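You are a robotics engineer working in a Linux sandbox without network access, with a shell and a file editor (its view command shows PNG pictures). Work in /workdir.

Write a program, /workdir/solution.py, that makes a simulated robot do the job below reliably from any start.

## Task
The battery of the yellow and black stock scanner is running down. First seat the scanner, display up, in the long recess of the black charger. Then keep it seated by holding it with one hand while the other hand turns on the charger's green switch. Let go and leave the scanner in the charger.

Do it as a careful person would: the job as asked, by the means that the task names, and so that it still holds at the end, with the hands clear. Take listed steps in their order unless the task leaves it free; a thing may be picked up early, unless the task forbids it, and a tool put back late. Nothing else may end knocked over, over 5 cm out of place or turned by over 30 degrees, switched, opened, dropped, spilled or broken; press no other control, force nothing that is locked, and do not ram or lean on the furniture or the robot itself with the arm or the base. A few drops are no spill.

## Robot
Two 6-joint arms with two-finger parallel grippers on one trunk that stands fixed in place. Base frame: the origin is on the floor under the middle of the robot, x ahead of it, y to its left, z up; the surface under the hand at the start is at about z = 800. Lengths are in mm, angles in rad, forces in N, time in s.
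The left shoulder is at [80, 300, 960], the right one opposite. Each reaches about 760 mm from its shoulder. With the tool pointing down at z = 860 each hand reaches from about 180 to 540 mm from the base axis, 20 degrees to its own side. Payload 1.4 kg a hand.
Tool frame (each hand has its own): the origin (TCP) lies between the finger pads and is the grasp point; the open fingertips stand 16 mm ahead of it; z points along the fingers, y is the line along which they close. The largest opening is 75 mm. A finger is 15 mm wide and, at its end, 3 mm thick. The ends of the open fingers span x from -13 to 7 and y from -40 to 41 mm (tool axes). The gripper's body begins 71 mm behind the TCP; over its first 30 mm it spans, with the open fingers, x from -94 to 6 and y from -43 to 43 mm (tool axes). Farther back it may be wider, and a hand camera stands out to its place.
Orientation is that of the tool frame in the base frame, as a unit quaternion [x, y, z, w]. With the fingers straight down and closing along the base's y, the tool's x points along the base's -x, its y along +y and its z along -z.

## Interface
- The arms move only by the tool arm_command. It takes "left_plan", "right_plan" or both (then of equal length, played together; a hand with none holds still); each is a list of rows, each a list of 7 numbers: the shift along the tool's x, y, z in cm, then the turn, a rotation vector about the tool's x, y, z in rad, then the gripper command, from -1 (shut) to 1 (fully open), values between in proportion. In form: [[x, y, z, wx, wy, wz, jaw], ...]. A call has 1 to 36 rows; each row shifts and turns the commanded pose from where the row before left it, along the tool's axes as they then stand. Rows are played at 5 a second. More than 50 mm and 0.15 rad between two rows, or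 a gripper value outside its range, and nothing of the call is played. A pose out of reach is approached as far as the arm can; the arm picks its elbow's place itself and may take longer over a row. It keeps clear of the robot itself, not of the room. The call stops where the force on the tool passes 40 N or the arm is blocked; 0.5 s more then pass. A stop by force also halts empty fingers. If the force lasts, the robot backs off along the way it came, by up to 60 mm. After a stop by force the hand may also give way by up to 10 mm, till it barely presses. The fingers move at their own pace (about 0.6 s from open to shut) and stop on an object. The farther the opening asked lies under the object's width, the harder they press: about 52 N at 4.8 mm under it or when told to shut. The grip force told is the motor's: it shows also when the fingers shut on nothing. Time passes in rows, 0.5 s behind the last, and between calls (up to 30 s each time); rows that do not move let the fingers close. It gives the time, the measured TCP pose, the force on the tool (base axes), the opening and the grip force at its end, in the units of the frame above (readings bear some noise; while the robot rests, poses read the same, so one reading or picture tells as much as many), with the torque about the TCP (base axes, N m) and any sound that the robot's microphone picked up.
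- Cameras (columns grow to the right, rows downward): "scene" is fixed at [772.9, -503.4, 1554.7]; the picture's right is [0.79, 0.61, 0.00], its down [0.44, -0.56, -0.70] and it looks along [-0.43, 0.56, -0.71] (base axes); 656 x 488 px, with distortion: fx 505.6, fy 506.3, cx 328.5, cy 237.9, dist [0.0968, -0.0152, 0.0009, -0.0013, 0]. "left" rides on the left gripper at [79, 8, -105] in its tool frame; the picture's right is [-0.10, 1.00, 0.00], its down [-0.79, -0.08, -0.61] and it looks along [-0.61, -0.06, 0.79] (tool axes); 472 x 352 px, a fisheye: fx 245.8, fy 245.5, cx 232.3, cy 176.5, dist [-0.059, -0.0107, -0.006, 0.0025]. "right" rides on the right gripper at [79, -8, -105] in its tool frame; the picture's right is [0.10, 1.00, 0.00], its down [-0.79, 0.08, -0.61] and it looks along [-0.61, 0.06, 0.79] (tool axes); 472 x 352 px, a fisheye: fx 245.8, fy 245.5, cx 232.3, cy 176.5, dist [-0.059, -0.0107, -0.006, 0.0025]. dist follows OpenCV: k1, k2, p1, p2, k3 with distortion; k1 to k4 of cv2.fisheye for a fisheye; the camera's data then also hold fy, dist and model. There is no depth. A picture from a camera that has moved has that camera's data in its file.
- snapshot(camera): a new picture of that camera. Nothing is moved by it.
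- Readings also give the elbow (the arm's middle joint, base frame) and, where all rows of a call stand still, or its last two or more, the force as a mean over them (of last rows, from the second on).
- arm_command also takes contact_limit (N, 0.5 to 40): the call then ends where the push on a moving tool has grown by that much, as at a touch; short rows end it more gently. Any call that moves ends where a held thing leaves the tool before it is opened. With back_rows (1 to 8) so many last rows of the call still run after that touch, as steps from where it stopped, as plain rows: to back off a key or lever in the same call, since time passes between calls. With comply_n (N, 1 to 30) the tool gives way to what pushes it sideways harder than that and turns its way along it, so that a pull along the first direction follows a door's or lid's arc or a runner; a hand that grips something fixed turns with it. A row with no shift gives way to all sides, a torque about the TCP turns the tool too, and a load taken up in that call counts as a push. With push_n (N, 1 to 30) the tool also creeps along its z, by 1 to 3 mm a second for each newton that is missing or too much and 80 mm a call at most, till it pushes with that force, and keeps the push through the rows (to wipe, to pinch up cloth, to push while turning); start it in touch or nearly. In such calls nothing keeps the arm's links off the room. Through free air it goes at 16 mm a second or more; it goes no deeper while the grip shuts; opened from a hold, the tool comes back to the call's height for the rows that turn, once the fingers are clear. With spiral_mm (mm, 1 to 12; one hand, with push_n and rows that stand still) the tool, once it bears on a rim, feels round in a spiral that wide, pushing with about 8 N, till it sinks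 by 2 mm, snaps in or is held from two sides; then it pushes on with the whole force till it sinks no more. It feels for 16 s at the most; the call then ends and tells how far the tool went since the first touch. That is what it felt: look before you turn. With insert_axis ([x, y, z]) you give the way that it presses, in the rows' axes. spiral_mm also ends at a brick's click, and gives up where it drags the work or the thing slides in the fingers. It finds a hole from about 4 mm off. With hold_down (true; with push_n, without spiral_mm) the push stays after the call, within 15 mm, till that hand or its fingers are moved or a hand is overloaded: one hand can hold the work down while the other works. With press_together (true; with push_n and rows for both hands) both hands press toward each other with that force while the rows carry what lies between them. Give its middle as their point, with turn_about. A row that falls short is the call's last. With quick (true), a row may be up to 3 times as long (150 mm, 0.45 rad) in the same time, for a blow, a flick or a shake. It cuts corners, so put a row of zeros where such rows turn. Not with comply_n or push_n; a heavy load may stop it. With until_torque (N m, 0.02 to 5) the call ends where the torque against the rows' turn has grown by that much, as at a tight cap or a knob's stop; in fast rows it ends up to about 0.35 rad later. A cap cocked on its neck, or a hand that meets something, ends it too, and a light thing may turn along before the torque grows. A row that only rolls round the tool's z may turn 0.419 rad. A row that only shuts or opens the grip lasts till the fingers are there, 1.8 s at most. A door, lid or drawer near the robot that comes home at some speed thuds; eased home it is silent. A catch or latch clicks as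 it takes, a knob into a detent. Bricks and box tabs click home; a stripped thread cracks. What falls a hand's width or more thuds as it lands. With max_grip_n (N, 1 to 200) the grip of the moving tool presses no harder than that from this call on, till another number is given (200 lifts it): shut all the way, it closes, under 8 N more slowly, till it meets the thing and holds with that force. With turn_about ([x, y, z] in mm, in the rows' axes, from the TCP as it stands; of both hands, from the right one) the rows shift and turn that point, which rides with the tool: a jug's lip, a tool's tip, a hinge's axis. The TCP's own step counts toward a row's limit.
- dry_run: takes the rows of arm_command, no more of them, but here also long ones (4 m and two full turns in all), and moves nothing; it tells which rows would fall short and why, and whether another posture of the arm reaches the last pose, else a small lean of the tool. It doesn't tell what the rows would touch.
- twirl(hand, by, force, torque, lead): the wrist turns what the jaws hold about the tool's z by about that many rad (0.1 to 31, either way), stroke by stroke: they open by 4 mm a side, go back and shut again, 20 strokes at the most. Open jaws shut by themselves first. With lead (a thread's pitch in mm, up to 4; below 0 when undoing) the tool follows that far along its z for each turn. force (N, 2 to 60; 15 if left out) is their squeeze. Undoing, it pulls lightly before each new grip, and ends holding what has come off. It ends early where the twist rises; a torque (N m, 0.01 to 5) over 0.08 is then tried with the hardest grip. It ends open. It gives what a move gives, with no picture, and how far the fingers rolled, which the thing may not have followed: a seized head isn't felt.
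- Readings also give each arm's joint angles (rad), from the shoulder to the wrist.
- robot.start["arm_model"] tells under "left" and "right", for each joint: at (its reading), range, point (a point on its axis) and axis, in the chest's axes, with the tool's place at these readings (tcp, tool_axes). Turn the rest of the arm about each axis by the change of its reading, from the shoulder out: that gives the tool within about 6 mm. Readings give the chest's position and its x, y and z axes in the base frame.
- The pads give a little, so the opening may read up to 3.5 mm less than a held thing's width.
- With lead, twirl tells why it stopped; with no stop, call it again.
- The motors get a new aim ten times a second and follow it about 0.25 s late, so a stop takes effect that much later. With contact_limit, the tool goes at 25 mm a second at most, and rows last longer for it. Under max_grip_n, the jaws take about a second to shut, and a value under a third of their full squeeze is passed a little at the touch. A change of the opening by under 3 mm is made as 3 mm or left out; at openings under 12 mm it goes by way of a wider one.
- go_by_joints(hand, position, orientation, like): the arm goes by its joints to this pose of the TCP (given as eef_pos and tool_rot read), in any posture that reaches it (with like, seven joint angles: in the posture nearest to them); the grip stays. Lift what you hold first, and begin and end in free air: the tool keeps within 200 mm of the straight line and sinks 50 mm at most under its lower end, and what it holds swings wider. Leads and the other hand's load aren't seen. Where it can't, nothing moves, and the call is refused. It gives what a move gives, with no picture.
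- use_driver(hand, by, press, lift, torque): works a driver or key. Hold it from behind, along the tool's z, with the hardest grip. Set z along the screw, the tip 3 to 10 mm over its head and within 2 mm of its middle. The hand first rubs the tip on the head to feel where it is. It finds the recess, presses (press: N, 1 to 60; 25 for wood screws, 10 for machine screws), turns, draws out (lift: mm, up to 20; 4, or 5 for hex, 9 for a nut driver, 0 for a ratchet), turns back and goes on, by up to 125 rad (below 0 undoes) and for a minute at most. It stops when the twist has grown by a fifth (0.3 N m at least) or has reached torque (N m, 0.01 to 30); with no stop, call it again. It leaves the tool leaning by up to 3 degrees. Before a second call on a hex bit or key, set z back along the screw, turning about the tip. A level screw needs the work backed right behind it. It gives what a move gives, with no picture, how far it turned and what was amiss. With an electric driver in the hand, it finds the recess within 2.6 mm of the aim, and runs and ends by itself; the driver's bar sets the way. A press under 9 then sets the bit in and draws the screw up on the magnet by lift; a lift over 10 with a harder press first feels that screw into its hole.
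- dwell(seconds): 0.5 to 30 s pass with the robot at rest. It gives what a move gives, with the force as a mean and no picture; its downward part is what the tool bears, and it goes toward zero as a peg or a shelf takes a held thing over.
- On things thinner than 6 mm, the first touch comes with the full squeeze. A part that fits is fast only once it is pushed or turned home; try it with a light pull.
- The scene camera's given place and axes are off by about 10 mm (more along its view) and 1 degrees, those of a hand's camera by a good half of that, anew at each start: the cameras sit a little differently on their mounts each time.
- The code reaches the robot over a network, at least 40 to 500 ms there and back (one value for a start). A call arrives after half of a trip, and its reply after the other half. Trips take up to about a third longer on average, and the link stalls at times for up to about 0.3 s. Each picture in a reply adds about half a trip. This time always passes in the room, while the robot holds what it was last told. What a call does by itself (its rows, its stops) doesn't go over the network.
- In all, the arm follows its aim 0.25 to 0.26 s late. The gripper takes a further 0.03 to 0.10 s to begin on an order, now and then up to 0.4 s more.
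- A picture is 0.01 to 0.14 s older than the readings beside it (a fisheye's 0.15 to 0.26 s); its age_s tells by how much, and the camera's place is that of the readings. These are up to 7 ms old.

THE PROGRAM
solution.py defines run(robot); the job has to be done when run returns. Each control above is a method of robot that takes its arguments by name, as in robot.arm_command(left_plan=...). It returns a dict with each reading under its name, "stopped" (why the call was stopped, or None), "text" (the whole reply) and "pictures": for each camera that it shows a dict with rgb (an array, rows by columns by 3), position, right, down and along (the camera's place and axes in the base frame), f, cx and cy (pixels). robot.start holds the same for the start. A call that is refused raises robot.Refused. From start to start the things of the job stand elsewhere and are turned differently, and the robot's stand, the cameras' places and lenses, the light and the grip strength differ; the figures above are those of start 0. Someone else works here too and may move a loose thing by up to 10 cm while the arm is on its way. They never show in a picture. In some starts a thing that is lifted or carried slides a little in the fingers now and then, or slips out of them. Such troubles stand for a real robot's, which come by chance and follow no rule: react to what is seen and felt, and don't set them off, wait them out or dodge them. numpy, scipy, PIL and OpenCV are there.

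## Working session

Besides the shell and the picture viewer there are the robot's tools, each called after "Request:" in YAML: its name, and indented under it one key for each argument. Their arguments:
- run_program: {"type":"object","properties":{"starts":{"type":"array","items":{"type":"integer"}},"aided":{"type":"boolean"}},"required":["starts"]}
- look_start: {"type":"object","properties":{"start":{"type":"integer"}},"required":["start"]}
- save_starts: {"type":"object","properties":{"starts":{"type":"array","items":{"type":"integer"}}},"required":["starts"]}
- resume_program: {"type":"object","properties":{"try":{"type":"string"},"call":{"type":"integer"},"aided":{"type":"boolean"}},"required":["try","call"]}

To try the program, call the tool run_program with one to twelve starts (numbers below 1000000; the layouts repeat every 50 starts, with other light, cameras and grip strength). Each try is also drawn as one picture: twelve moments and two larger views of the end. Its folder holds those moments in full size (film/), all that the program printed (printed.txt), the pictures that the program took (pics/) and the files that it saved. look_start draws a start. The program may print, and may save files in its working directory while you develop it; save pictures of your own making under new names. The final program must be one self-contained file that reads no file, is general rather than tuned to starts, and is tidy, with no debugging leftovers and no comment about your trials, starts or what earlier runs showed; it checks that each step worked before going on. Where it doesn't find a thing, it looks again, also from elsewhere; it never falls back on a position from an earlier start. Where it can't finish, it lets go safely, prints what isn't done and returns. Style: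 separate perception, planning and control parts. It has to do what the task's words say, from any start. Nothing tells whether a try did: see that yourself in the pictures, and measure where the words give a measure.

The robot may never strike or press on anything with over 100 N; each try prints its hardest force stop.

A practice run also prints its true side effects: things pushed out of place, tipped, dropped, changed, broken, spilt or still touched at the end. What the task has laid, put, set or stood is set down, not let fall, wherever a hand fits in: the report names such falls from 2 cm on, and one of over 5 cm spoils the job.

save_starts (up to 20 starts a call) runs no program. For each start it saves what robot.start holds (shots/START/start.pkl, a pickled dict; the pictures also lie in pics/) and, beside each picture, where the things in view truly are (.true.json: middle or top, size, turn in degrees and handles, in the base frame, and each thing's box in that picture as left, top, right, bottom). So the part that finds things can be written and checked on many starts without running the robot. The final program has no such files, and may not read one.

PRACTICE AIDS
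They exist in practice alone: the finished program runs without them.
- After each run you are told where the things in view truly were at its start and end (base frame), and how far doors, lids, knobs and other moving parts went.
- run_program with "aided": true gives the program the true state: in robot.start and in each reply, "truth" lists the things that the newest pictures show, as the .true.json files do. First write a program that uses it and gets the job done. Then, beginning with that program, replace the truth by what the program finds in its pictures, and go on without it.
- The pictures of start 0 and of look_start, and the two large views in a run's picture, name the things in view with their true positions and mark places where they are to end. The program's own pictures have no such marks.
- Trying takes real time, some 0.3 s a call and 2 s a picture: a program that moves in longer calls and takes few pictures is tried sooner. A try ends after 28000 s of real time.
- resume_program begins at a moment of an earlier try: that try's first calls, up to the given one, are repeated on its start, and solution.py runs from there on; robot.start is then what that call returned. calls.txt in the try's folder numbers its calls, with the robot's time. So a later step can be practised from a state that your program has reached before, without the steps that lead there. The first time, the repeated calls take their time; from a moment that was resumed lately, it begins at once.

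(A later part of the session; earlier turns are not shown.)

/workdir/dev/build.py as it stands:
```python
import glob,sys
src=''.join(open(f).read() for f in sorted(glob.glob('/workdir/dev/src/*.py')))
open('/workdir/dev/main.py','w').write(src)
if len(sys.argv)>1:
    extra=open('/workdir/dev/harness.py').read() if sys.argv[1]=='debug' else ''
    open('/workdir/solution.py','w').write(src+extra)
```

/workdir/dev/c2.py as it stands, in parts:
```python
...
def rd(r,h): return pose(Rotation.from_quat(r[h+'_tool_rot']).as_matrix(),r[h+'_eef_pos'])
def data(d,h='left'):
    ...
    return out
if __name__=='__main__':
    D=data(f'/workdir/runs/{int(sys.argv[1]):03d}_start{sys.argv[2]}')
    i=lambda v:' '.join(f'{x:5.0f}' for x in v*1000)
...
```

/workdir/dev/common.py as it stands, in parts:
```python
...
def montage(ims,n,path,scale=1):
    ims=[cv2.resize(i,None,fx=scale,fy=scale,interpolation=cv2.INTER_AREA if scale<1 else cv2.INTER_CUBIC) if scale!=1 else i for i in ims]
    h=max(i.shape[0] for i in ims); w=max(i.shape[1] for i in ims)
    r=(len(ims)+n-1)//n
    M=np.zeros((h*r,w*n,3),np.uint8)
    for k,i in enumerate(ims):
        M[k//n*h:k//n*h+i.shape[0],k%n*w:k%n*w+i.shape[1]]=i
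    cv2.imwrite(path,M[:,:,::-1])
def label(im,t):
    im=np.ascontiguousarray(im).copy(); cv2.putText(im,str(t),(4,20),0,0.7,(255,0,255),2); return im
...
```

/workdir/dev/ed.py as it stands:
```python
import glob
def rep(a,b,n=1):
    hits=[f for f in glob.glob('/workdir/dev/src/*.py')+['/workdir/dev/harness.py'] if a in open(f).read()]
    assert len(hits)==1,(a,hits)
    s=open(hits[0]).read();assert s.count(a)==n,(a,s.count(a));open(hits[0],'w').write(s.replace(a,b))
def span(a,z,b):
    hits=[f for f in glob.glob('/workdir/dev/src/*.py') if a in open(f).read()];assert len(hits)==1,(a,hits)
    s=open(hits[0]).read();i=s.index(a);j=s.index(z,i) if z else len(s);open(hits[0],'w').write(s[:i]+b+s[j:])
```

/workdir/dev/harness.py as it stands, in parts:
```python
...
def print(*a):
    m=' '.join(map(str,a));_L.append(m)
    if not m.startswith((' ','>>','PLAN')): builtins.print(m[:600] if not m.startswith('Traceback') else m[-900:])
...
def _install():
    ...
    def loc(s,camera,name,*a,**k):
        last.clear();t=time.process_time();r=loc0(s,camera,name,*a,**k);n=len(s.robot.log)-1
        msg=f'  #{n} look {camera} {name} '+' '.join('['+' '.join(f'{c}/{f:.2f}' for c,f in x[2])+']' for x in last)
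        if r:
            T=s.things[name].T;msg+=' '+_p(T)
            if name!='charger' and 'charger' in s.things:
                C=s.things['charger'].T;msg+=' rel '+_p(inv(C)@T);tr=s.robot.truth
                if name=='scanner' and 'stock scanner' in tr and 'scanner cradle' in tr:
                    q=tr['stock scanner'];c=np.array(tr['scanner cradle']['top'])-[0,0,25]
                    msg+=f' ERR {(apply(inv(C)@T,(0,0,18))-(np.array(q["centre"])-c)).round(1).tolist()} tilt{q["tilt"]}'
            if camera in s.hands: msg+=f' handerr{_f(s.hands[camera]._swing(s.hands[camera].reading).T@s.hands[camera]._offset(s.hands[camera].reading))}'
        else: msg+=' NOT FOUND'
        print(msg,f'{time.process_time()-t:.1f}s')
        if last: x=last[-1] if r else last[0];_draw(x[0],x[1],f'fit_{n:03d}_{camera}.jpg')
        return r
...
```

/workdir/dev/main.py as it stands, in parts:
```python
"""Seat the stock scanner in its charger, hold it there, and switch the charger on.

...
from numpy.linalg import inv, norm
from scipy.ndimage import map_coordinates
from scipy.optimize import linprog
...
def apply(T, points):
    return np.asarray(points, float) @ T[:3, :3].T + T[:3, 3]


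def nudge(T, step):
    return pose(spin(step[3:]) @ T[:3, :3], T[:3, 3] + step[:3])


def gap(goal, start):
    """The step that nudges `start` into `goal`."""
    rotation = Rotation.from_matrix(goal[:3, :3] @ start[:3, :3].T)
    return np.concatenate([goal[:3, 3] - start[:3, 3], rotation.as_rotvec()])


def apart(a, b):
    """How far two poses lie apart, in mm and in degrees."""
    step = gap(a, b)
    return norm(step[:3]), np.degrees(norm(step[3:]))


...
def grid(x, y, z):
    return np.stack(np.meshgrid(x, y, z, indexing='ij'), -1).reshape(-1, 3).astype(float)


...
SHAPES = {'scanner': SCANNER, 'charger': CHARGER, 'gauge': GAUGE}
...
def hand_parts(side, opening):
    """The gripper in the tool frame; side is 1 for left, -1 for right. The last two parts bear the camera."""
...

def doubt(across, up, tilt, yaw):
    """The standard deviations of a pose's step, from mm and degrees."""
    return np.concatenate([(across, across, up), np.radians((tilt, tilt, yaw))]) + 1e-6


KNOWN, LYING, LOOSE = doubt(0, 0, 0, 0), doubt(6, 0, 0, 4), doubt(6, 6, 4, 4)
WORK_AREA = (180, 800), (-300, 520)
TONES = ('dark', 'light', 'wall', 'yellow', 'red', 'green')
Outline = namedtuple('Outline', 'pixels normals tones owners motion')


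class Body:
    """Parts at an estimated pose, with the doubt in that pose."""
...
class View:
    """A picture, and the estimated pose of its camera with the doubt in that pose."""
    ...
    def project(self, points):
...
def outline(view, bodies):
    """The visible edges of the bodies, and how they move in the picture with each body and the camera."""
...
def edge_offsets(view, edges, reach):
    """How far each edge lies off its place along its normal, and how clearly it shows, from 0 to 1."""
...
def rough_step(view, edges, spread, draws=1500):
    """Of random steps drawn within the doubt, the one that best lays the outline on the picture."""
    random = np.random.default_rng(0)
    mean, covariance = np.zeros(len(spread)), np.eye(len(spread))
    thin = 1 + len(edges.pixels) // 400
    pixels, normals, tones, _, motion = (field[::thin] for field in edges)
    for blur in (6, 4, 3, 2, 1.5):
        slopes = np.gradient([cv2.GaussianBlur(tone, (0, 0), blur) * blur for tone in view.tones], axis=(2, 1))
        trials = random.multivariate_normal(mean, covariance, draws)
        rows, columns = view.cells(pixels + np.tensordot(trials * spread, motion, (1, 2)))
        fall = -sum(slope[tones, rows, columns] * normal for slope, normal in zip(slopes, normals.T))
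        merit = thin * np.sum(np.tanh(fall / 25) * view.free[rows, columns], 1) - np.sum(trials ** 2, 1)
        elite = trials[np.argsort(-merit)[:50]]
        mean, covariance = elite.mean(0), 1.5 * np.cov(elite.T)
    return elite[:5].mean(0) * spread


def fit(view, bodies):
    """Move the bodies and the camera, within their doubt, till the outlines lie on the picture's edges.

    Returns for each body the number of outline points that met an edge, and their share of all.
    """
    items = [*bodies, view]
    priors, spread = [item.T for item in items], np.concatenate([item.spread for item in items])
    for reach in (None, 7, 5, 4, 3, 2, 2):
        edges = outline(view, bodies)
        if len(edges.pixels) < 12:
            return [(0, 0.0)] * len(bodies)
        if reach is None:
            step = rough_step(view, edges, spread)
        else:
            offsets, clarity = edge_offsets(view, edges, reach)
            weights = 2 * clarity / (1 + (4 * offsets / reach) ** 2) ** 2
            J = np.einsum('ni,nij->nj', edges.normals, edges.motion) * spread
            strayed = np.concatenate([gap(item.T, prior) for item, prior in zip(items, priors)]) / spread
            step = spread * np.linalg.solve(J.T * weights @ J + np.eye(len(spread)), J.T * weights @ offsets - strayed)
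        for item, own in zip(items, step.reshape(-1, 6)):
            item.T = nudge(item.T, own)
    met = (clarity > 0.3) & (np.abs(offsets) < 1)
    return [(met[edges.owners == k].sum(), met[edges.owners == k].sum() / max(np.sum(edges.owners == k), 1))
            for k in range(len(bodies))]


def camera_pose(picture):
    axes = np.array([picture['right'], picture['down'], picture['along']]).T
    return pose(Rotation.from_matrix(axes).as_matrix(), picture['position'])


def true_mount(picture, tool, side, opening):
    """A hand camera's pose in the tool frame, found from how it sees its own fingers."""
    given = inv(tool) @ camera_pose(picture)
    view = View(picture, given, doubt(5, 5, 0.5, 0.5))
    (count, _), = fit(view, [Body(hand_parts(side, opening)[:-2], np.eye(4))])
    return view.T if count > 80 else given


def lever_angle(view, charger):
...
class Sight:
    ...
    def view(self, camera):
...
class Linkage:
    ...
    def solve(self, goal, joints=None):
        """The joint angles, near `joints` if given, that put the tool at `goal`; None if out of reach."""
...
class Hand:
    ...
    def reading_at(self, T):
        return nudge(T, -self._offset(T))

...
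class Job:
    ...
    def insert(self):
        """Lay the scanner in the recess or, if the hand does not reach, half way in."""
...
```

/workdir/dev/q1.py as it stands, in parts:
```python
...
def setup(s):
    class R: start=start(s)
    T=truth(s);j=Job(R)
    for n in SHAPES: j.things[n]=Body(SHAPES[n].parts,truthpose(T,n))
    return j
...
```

```bash
cd /workdir/dev && cat > /tmp/e3.py <<'E'
import sys; sys.path.insert(0,'/workdir/dev')
from ed import *
span("def doubt(","KNOWN, LYING",'''def doubt(across, up, tilt, yaw):
    """The square root of the covariance of a pose's step, from deviations in mm and degrees."""
    return np.diag(np.concatenate([(across, across, up), np.radians((tilt, tilt, yaw))]) + 1e-6)


''')
rep("np.tensordot(trials * spread, motion, (1, 2))","np.tensordot(trials @ spread.T, motion, (1, 2))")
rep("return elite[:5].mean(0) * spread","return spread @ elite[:5].mean(0)")
span("def fit(","def camera_pose",'''XX''') if False else None
span("def fit(","",'''def fit(view, bodies):
    """Move the bodies and the camera, within their doubt, till the outlines lie on the picture's edges.

    Returns a Match for each body.
    """
    items = [*bodies, view]
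    priors, spread = [item.T for item in items], block_diag(*(item.spread for item in items))
    edges = outline(view, bodies)
    if len(edges.pixels) < 12:
        return [Match(0, 0.0, body.spread) for body in bodies]

    def place(z):
        for item, prior, step in zip(items, priors, (spread @ z).reshape(-1, 6)):
            item.T = nudge(prior, step)

    def refine(z, reaches):
        for reach in reaches:
            place(z)
            edges = outline(view, bodies)
            offsets, clarity = edge_offsets(view, edges, reach)
            weights = 2 * clarity / (1 + (4 * offsets / reach) ** 2) ** 2
            J = np.einsum('ni,nij->nj', edges.normals, edges.motion) @ spread
            information = J.T * weights @ J + np.eye(len(z))
            z = z + np.linalg.solve(information, J.T * weights @ offsets - z)
        met = (clarity > 0.3) & (np.abs(offsets) < 1)
        covariance = spread @ inv(information) @ spread.T
        matches = [Match(met[edges.owners == k].sum(), np.sum(met[edges.owners == k]) / max(np.sum(edges.owners == k), 1),
                         sqrtm(covariance[6 * k:6 * k + 6, 6 * k:6 * k + 6]).real) for k in range(len(bodies))]
        return met.sum() - z @ z, z, matches

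    starts = [(np.zeros(len(spread)), (14, 10, 7, 5, 4, 3, 2, 2)), (rough_step(view, edges, spread), (7, 5, 4, 3, 2, 2))]
    results = [refine(z, reaches) for z, reaches in starts]
    _, z, matches = max(results, key=lambda result: result[0])
    place(z)
    fit.results = results
    return matches


''')
rep("return spread @ elite[:5].mean(0)","return elite[:5].mean(0)")
rep("from scipy.ndimage","from scipy.linalg import block_diag, sqrtm\nfrom scipy.ndimage")
rep("Outline = namedtuple('Outline', 'pixels normals tones owners motion')\n","Outline = namedtuple('Outline', 'pixels normals tones owners motion')\nMatch = namedtuple('Match', 'count share spread')  # outline points that met an edge; the doubt left\n")
rep("(count, _), = fit(view, [Body(hand_parts(side, opening)[:-2], np.eye(4))])\n    return view.T if count > 80 else given","match, = fit(view, [Body(hand_parts(side, opening)[:-2], np.eye(4))])\n    return view.T if match.count > 80 else given")
E
python /tmp/e3.py; python build.py
cat > f1.py <<'E'
from main import *
import main,pickle,sys,time
from common import montage,label
def load(*runs): return [c for r in runs for c in pickle.load(open(f'/workdir/dev/cases_{r}.pkl','rb'))]
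dm=lambda s:np.diag(s) if np.ndim(s)==1 else s
def mk(c):
    v=View(c['pic'],c['T'],dm(c['spread']));v.free=c['free']
    return v,[Body(SHAPES[m].parts,T,dm(s)) for m,T,s in c['bodies']]
def err(c,S,C):
    q=c['truth']['stock scanner'];t=np.array(c['truth']['scanner cradle']['top'])-[0,0,25]
    return apply(inv(C)@S,(0,0,18))-(np.array(q['centre'])-t)
def draw(v,bodies,z=1.5):
    e=outline(v,bodies);rgb=v.lens['rgb'].copy();rgb[~v.free]=(rgb[~v.free]*0.75+[0,0,40]).astype(np.uint8)
    im=cv2.warpAffine(rgb,np.array([[z,0,0],[0,z,0]]),(int(rgb.shape[1]*z),int(rgb.shape[0]*z)),flags=cv2.INTER_CUBIC)
    off,w=edge_offsets(v,e,2)
    for u,o,c in zip(e.pixels,off,w): cv2.circle(im,tuple((u*z).round().astype(int)),1,(0,255,255) if c>0.3 and abs(o)<1 else (255,0,255),-1)
    return im
if __name__=='__main__':
  for c in load(*sys.argv[1].split(',')):
    if c['camera']=='left' and c['name']=='scanner' and c['n']<int(sys.argv[2]):
        v,b=mk(c);m=fit(v,b)
        print(c['n'],[(round(r[0]),[f'{x.count}/{x.share:.2f}' for x in r[2]]) for r in fit.results],err(c,b[-1].T,b[0].T).round(1),np.r_[gap(v.T,c['T'])[:3],np.degrees(gap(v.T,c['T'])[3:])].round(1))
E
python f1.py 009_start2 200 | sed -e "s/'//g"; python f1.py 009_start7 178 | tail -12| sed -e "s/'//g"
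```

```text
12 [(206, [4/1.00, 0/0.00, 203/0.96]), (206, [4/1.00, 0/0.00, 203/0.96])] [ 1.  -0.3 -0. ] [ 5.1 -0.1 -2.9  0.6 -0.1  0.3]
14 [(202, [4/0.80, 0/0.00, 198/0.95]), (202, [4/0.80, 0/0.00, 198/0.95])] [ 0.6 -1.5 -0. ] [ 0.6 -0.4  0.4  0.2 -0.  -0.6]
17 [(217, [10/1.00, 0/0.00, 207/0.94]), (217, [10/1.00, 0/0.00, 207/0.94])] [ 1.7 -1.  -0. ] [ 1.1 -0.2  0.2  0.3  0.1 -0.2]
32 [(242, [41/0.95, 20/1.00, 182/0.95]), (242, [41/0.95, 20/1.00, 182/0.95])] [0.4 0.5 0. ] [-3.3 -0.1  2.3  0.1  0.  -0.6]
35 [(259, [93/0.93, 41/0.87, 128/0.76]), (259, [93/0.93, 41/0.87, 128/0.76])] [ 1.   0.3 -0. ] [-3.  -0.8  6.3 -1.3  0.4  1.3]
38 [(246, [86/0.86, 37/0.86, 123/0.76]), (246, [86/0.86, 37/0.86, 123/0.76])] [ 0.7 -0.3 -0. ] [ 0.2 -0.8  0.1 -0.1 -0.1  0.1]
41 [(206, [66/0.87, 35/0.88, 105/0.65]), (111, [34/0.46, 35/0.85, 49/0.32])] [ 0.9 -0.7 -0. ] [ 0.3 -1.  -0.7 -0.  -0.2  0.1]
64 [(237, [136/0.70, 0/0.00, 105/0.64]), (237, [136/0.70, 0/0.00, 105/0.64])] [ 4.  -0.2 -1.1] [-1.1 -4.4  6.   0.4  0.2  0.2]
67 [(248, [150/0.75, 0/0.00, 99/0.63]), (274, [193/0.82, 0/0.00, 82/0.52])] [ 1.5 -0.5 -0.7] [-1.8  0.2 -1.5 -0.4 -0.1 -0.2]
69 [(274, [164/0.75, 0/0.00, 110/0.69]), (235, [156/0.78, 0/0.00, 79/0.46])] [ 2.8 -0.2 -1.3] [-0.5 -0.9  0.4  0.4  0.1  0. ]
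74 [(283, [209/0.76, 0/0.00, 74/0.45]), (239, [204/0.75, 0/0.00, 39/0.25])] [ 1.6 -0.2 -0.3] [ 0.2  0.4  1.1 -0.3  0.1  0.2]
98 [(244, [134/0.86, 0/0.00, 113/0.68]), (241, [134/0.86, 0/0.00, 110/0.66])] [ 3.1 -0.8 -0.7] [ 2.1 -1.2  2.2 -0.  -0.   0.1]
101 [(282, [189/0.77, 0/0.00, 93/0.58]), (257, [181/0.77, 0/0.00, 77/0.48])] [ 1.3 -0.8 -0.5] [-1.8  1.  -1.5 -0.2  0.2  0.2]
104 [(257, [151/0.71, 0/0.00, 106/0.67]), (239, [156/0.79, 0/0.00, 83/0.51])] [ 2.5 -0.6 -1. ] [ 0.3  0.5 -0.8  0.  -0.2 -0. ]
109 [(294, [214/0.78, 0/0.00, 81/0.50]), (245, [198/0.77, 0/0.00, 51/0.34])] [ 1.6 -0.9 -0.4] [ 1.   1.2  2.2 -0.2  0.3  0.4]
130 [(249, [138/0.87, 0/0.00, 114/0.72]), (248, [137/0.86, 0/0.00, 114/0.72])] [ 3.1 -0.1 -0.4] [ 0.7 -2.1  2.4 -0.1  0.   0. ]
133 [(219, [112/0.74, 0/0.00, 107/0.67]), (220, [112/0.74, 0/0.00, 108/0.68])] [ 2.4  0.1 -0.3] [-1.2  2.3 -0.5 -0.2  0.4  0.1]
135 [(216, [107/0.72, 0/0.00, 109/0.68]), (214, [105/0.71, 0/0.00, 109/0.68])] [ 2.5  0.1 -0.5] [ 0.2 -0.   0.  -0.1  0.1  0.1]
140 [(284, [209/0.74, 0/0.00, 75/0.45]), (252, [209/0.74, 0/0.00, 46/0.31])] [ 1.6 -0.3  0.1] [ 1.   0.7  0.1  0.1 -0.1  0.3]
164 [(266, [174/0.84, 0/0.00, 96/0.60]), (272, [174/0.84, 0/0.00, 102/0.64])] [ 2.7 -0.7 -0.8] [ 1.3 -1.3  0.5  0.1 -0.5 -0.1]
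167 [(203, [101/0.74, 0/0.00, 102/0.64]), (172, [94/0.76, 0/0.00, 79/0.49])] [ 3.6 -0.2 -1.1] [-2.1  2.4 -0.8 -0.4  0.3  0.1]
170 [(174, [108/0.76, 0/0.00, 68/0.41]), (203, [105/0.73, 0/0.00, 99/0.62])] [ 2.3 -0.5 -0.4] [-1.9  1.6 -0.7 -0.4  0.4  0.2]
173 [(289, [224/0.79, 0/0.00, 65/0.41]), (260, [213/0.79, 0/0.00, 49/0.31])] [ 2.  -0.9 -0.1] [ 1.9  1.3  0.8  0.2 -0.1  0.1]
80 [(247, [44/0.92, 22/0.96, 182/0.92]), (247, [44/0.92, 22/0.96, 182/0.92])] [ 0.9  0.5 -0. ] [-0.4  1.5  1.8  0.5  0.1 -0.3]
83 [(211, [77/0.89, 35/0.85, 101/0.64]), (211, [77/0.89, 35/0.85, 101/0.64])] [ 1.   0.1 -0. ] [ 0.2 -0.9 -6.3 -1.5 -0.5  0.5]
86 [(230, [91/0.89, 31/0.82, 108/0.68]), (231, [91/0.89, 32/0.84, 108/0.68])] [ 1.  -0.5 -0. ] [-0.1 -1.1  0.4 -0.  -0.   0.1]
89 [(196, [61/0.77, 34/0.89, 101/0.63]), (197, [61/0.77, 34/0.89, 102/0.64])] [ 1.3 -0.4 -0. ] [ 0.2 -0.9  0.2  0.  -0.1 -0.1]
119 [(182, [105/0.42, 0/0.00, 78/0.50]), (240, [187/0.88, 0/0.00, 58/0.38])] [1.2 0.7 1.1] [-3.2 -5.3  4.2 -0.7  0.9 -0.1]
123 [(168, [78/0.47, 0/0.00, 96/0.63]), (246, [149/0.72, 0/0.00, 100/0.63])] [ 3.1 -0.  -1. ] [-2.3 -6.2  2.2 -0.2  0.8 -0.3]
125 [(230, [138/0.71, 0/0.00, 92/0.58]), (201, [135/0.75, 0/0.00, 66/0.42])] [ 3.2 -0.2 -1.3] [-0.1 -0.1 -0.2  0.  -0.1 -0.1]
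131 [(289, [217/0.79, 0/0.00, 73/0.45]), (256, [207/0.78, 0/0.00, 51/0.32])] [ 0.1 -0.1  0.3] [-0.  -0.3  3.2 -0.5  0.3  0.4]
153 [(73, [56/0.39, 0/0.00, 24/0.15]), (258, [185/0.84, 0/0.00, 89/0.64])] [ 3.7 -0.2 -0.7] [-11.3   9.8 -14.1   1.4   2.2   0.2]
156 [(14, [12/0.05, 0/0.00, 4/0.03]), (29, [21/0.08, 0/0.00, 14/0.10])] [3.7 8.9 3.3] [-3.4 -2.5 -2.8 -1.3 -0.5  0.8]
162 [(61, [46/0.32, 0/0.00, 19/0.13]), (211, [126/0.90, 0/0.00, 103/0.75])] [ 3.7 -0.5 -0.9] [ 10.7 -12.4  16.4  -1.1  -2.   -0.1]
167 [(312, [220/0.79, 0/0.00, 92/0.62]), (293, [213/0.79, 0/0.00, 81/0.52])] [ 1.1 -0.9  0. ] [-1.2  1.1 -0.5  0.2  0.   0.2]
```

```bash
cd /workdir/dev && cat > f2.py <<'E'
from f1 import *
ims=[]
for a in sys.argv[1:]:
    r,n=a.split(':');c=[c for c in load(r) if c['n']==int(n)][0]
    v,b=mk(c);m=fit(v,b);im=draw(v,b,2.6);u=v.project(apply(b[-1].T,[(-30,0,15)]))[0]*2.6
    x=int(np.clip(u[0]-380,0,im.shape[1]-760));y=int(np.clip(u[1]-280,0,im.shape[0]-480))
    im=(255*(im[y:y+480,x:x+760]/255)**0.7).astype(np.uint8);ims.append(label(im,a+' '+' '.join(f'{k.count}/{k.share:.2f}' for k in m)))
montage(ims,2,'/workdir/view/a.png',1)
E
python f2.py 009_start2:41 009_start2:74 009_start7:167 009_start7:123
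```

```text
(no output)
```

View /workdir/view/a.png

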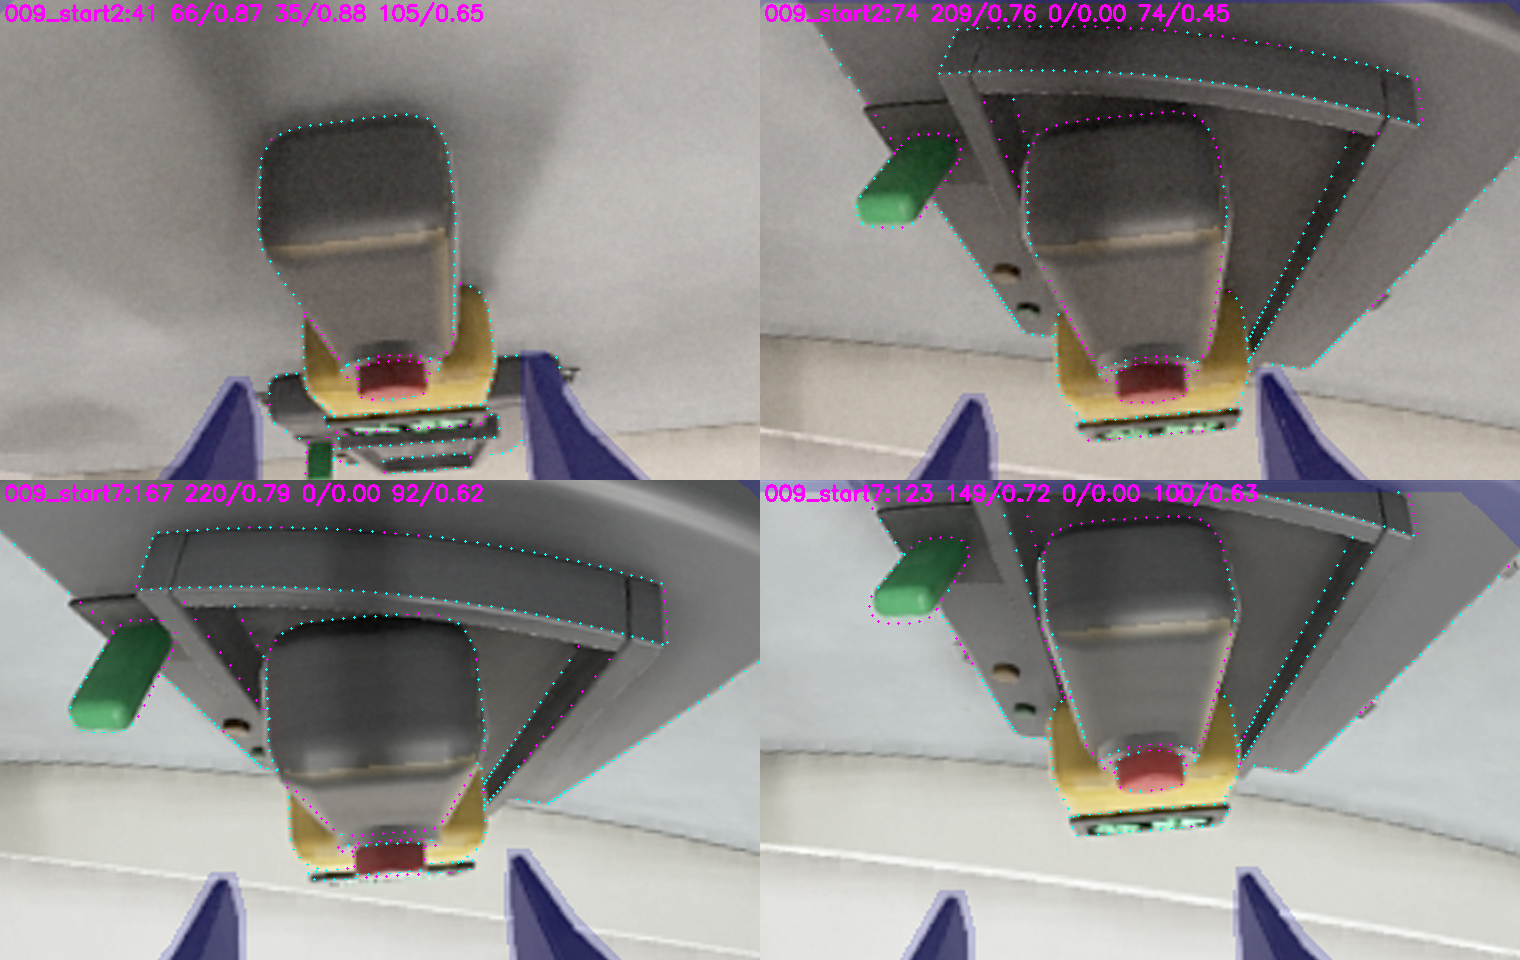

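```bash
cd /workdir/dev && cat > c3.py <<'E'
from c2 import *
import matplotlib;matplotlib.use('Agg');import matplotlib.pyplot as plt
runs=[(a.split(':')[0],a.split(':')[1],int(a.split(':')[2])) for a in sys.argv[1:]]
fig,ax=plt.subplots(len(runs),6,figsize=(18,2.6*len(runs)),squeeze=False)
for row,(r,h,last) in zip(ax,runs):
    D=[e for e in data('/workdir/runs/'+r,h) if e['n']<last]
    for j,a in enumerate(row):
        for held,c in((False,'b'),(True,'r')):
            x=np.array([e['dq'][j] for e in D if e['held']==held])*1000;y=np.array([e['lag'][j] for e in D if e['held']==held])*1000
            a.plot(np.arcsinh(x/4),y,'.',color=c)
        a.set_ylim(-50,40);a.grid();a.set_title(f'{r} {h} j{j}',fontsize=8)
plt.tight_layout();plt.savefig('/workdir/view/a.png',dpi=85)
E
python -c "import matplotlib" 2>&1; python c3.py 008_start34:left:99 009_start2:left:160 009_start7:left:115 008_start34:right:45
```

```text
Traceback (most recent call last):
  File "<string>", line 1, in <module>
    import matplotlib
ModuleNotFoundError: No module named 'matplotlib'Traceback (most recent call last):
  File "/workdir/dev/c3.py", line 2, in <module>
    import matplotlib;matplotlib.use('Agg');import matplotlib.pyplot as plt
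    ^^^^^^^^^^^^^^^^^
ModuleNotFoundError: No module named 'matplotlib'
```

View /workdir/view/a.png

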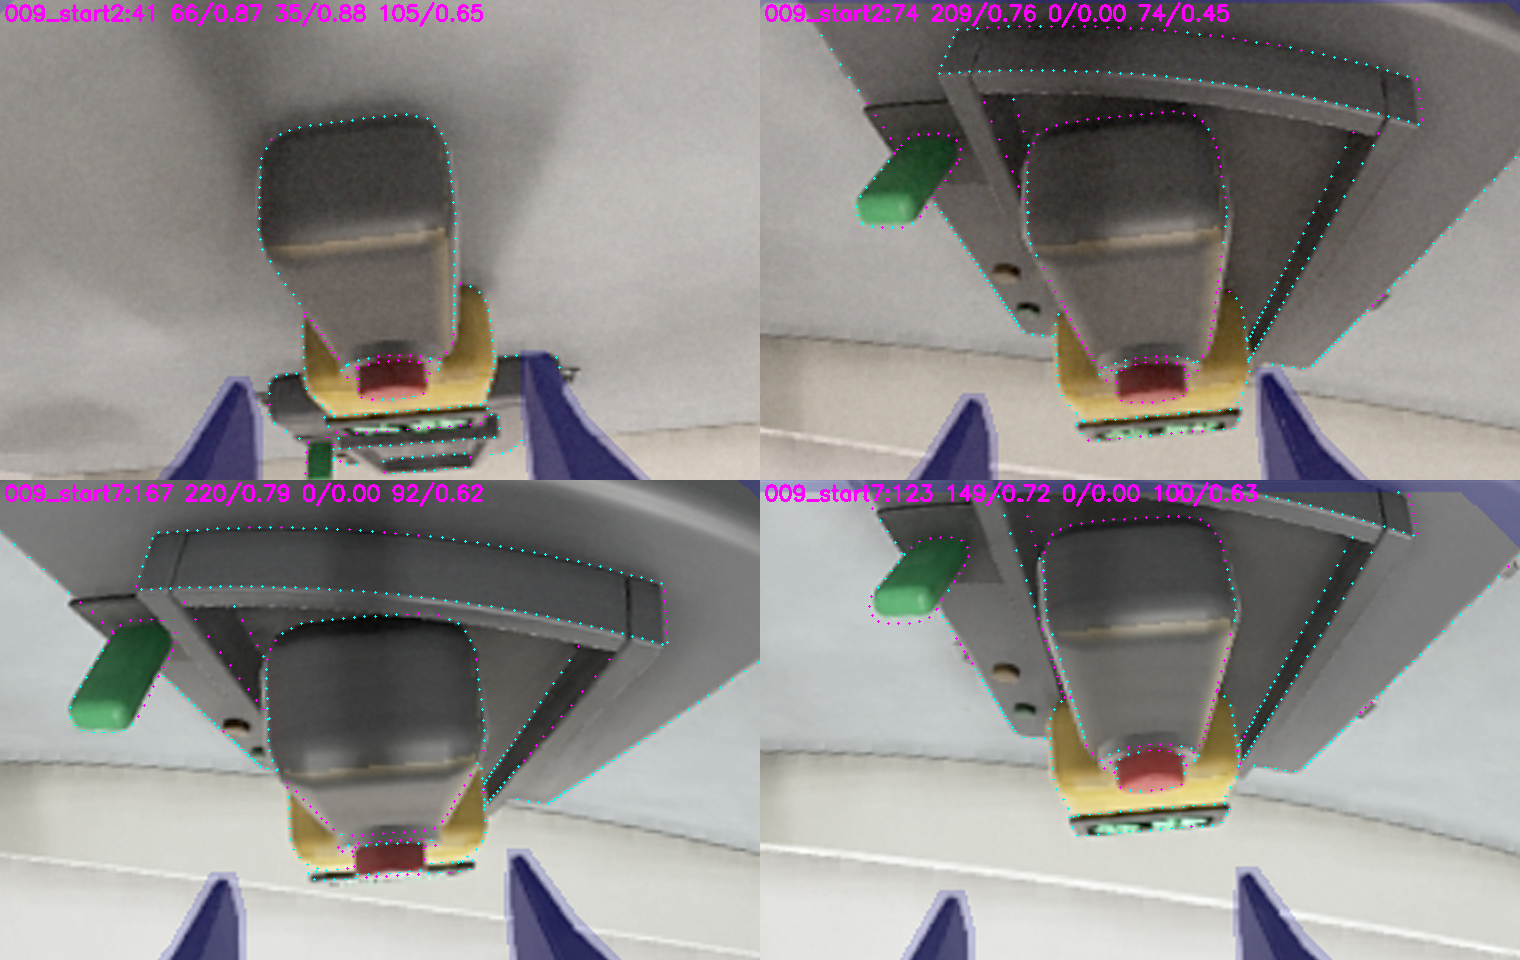

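```bash
cd /workdir/dev && cat > c3.py <<'E'
from c2 import *
runs=[(a.split(':')[0],a.split(':')[1],int(a.split(':')[2])) for a in sys.argv[1:]]
for r,h,last in runs:
    D=[e for e in data('/workdir/runs/'+r,h) if e['n']<last]
    for held in(False,True):
        o=[]
        for j in range(6):
            s=''
            for sg in(1,-1):
                y=np.array([e['lag'][j] for e in D if e['held']==held and sg*e['dq'][j]>0.008])*1000
                s+=f'{np.median(y):4.0f}±{1.5*np.median(abs(y-np.median(y))):<2.0f}' if len(y) else '       '
            o.append(s)
        print(r[4:],h[0],'H' if held else ' ','|'.join(o))
E
python c3.py 008_start34:left:99 009_start2:left:160 009_start7:left:115 008_start34:right:45 009_start10:left:9; python c2.py 9 2 76 100
```

```text
start34 l      4±1        |  11±1  -10±8 |   6±2  -11±2 |   7±0   -8±3 |   7±1        |   3±2   -8±4 
start34 l H          -3±3 |  -1±1  -23±3 |  -2±8  -15±4 | -22±10 -36±8 |  20±0   13±1 |   3±0   -8±2 
start2 l      2±3   -6±0 |   9±6  -10±3 |  -0±9   -7±7 |   6±11  -0±9 |   5±4   -6±3 |   4±2   -5±2 
start2 l H    3±0   -6±2 |   2±4  -29±7 |  -6±13 -18±12| -17±12 -25±26|  20±3    6±18|   4±2   -7±4 
start7 l      1±2   -2±2 |  14±3   -6±5 |   1±8  -14±9 |   5±6    0±6 |   4±4   -5±2 |   3±3   -2±3 
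start7 l H    2±2   -2±2 |   0±7  -22±3 | -11±4  -19±4 |   1±35 -28±21|  16±2    6±1 |   4±3   -1±1 
start34 r      4±1        |  14±5  -14±0 |   3±4  -13±11|  14±8   -3±2 |   8±0   -9±0 |   6±0   -6±0 
start34 r H               |              |              |              |              |              
start10 l      2±1        |         -6±0 |         -7±6 |   6±0  -13±0 |  10±0        |   6±0        
start10 l H               |              |              |              |              |              
 76   dq    -5    39    23   -41   -10     1 | lag    -5     9    11   -13   -10    -2 | tau  0.14 -0.17  0.73  0.79  0.02 -0.08
 77   dq    -6     1    31   -32   -13    -1 | lag    -3    15     4    -5    -6     3 | tau  0.05 -0.81 -0.62 -0.27  0.05 -0.00
 78   dq     1     2     2    -2    -0     6 | lag    -1    18    -4     6    -2     2 | tau -0.26 -0.85 -0.49 -0.13  0.11 -0.04
 79 H dq     0    -1     2    -3    -3     1 | lag    -2    19    -6     9     1     0 | tau  0.99 -0.96 -0.42  0.00 -0.23 -0.03
 80 H dq     1     1   -33    65     0    -1 | lag    -3     0   -21    10     1     1 | tau  0.10  1.28  1.84  1.24 -0.04 -0.11
 81 H dq    -0     5   -24    32     1     2 | lag    -3   -24   -12   -20     2    -0 | tau  0.27  1.95  1.76  0.94 -0.10 -0.07
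 82 H dq    -0    -8     6   -13     1    -2 | lag    -3   -43    -5   -41     0     0 | tau -0.66  2.22  0.87 -0.01  0.08 -0.01
 83 H dq    -3   -24     6   -18    -5     2 | lag    -1   -38    -2   -43     3    -1 | tau  0.77 -0.17 -2.89 -2.68 -0.33  0.38
 85 H dq    52    83  -205   183   156   -74 | lag     1    -6   -23   -26    19    -9 | tau -0.66  2.35  3.06  2.32  0.13 -0.19
 86 H dq     1    28   -19     8    12   -15 | lag     3     4   -32   -15    18    -1 | tau -0.42  1.36  1.71  1.30  0.06 -0.09
 87 H dq     1     5    -3     2     2     0 | lag     4     6   -33    -8    17     7 | tau  0.34  0.21  0.09  0.04 -0.18 -0.02
 88 H dq     3     9   -16    21     0    10 | lag     2     2   -25   -17    15     5 | tau -0.04  1.26  1.40  1.01 -0.09 -0.11
 90 H dq     4     8    -8    10    -0     2 | lag     3     3   -36   -11    16    11 | tau -1.26  1.46  2.20  1.84  0.32 -0.29
 91 H dq    -0     4   -22    13    -1     8 | lag     3     2   -31   -13    19     9 | tau -0.99  1.78  2.41  1.93  0.26 -0.22
 93 H dq     2    24     2   -27     4    16 | lag    -0     2    -2   -31    14     4 | tau -0.92  0.43  0.88  0.86  0.18 -0.19
 94 H dq    -1    -0    23   -47     7     4 | lag    -3    17    14    26   -15    -6 | tau  0.68 -2.25 -2.19 -1.42 -0.18  0.22
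 95   dq    -1    -4    21   -11    -3    -2 | lag    -3    20    -4    36   -11    -4 | tau  0.24 -2.96 -2.57 -1.53 -0.10  0.26
100   dq   -44  -166   134   -36  -137    57 | lag    -5   -10   -17    15   -11     2 | tau  0.19 -0.35 -1.25 -1.15 -0.03  0.06
```

```bash
cd /workdir/dev && cat > c4.py <<'E'
from c2 import *
for d in sys.argv[1:]:
    log=pickle.load(open(f'/workdir/runs/{d}/log.pkl','rb'));last=log[0][2]
    G={h:inv(rd(last,h))@camera_pose(last['pictures'][h]) for h in('left','right')};o=[]
    for n,(name,k,r) in enumerate(log):
        if name=='snapshot':
            h=k['camera']
            if h in G: o.append((n,*apart(camera_pose(r['pictures'][h]),rd(last,h)@G[h])))
        else: last=r
    o=np.array(o);print(d,np.percentile(o[:,1],(10,50,80,95,100)).round(1),np.percentile(o[:,2],(50,95,100)).round(2),[(int(a),round(b,1)) for a,b,c in o if b>2.5][:12])
print({k:v for k,v in log[3][2]['pictures']['scene'].items() if k!='rgb'},log[3][2].keys())
E
python c4.py 009_start2 009_start7 008_start34; python - <<'E'
from q1 import *
j=setup(10);L=j.left
for e in ([0,0,0,0,0,0],[0,-5,8,0,-.07,-.04],[0,0,0,0,.07,0],[0,0,0,.04,0,0],[0,0,0,-.04,0,0]):
    L.error=np.array(e,float);lo,hi=L.linkage.low.copy(),L.linkage.high.copy();L.linkage.low=lo-2;L.linkage.high=hi+2
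    print(e,[None if (q:=L.linkage.solve(L.reading_at(v))) is None else q[2:5].round(2).tolist() for v in j.VANTAGES]);L.linkage.low=lo;L.linkage.high=hi
print(lo,hi)
E
```

```text
009_start2 [0.2 0.6 0.8 0.9 1.4] [0.13 0.23 0.36] []
009_start7 [0.7 1.  1.1 1.3 4.4] [0.12 0.2  1.06] [(180, np.float64(4.4))]
008_start34 [0.6 0.8 0.9 1.  1.1] [0.08 0.18 0.18] []
{'position': array([ 304.8,  531.6, 1577.5]), 'right': array([-0.9905, -0.1373,  0.    ]), 'down': array([-0.0948,  0.6837, -0.7236]), 'along': array([ 0.0993, -0.7167, -0.6902]), 'f': 653.1, 'cx': 328.5, 'cy': 237.9, 'fy': 653.9, 'dist': array([ 0.0968, -0.0152,  0.0009, -0.0013,  0.    ]), 'model': 'radial', 'age_s': 0.098} dict_keys(['stopped', 'text', 'taken', 'truth', 'pictures'])
[0, 0, 0, 0, 0, 0] [[1.92, 0.82, 1.66], [1.5, 1.4, 1.98], [0.79, 1.8, 1.57], [1.46, 0.94, 1.81], [1.3, 1.51, 1.74]]
[0, -5, 8, 0, -0.07, -0.04] [[1.88, 0.87, 1.67], [1.46, 1.46, 1.97], [0.73, 1.87, 1.57], [1.38, 1.03, 1.82], [1.24, 1.58, 1.74]]
[0, 0, 0, 0, 0.07, 0] [[2.0, 0.73, 1.66], [1.58, 1.32, 1.98], [0.93, 1.69, 1.57], [1.56, 0.83, 1.81], [1.4, 1.42, 1.74]]
[0, 0, 0, 0.04, 0, 0] [[1.92, 0.82, 1.61], [1.5, 1.4, 1.93], [0.8, 1.8, 1.53], [1.46, 0.94, 1.77], [1.3, 1.51, 1.7]]
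[0, 0, 0, -0.04, 0, 0] [[1.92, 0.82, 1.71], [1.5, 1.41, 2.02], [0.79, 1.8, 1.61], [1.46, 0.94, 1.85], [1.3, 1.52, 1.78]]
[-2.48309 -1.43589  0.45491 -1.43589  0.13491 -1.95949] [2.91942 1.95949 2.95433 1.43589 3.00669 1.95949]
```

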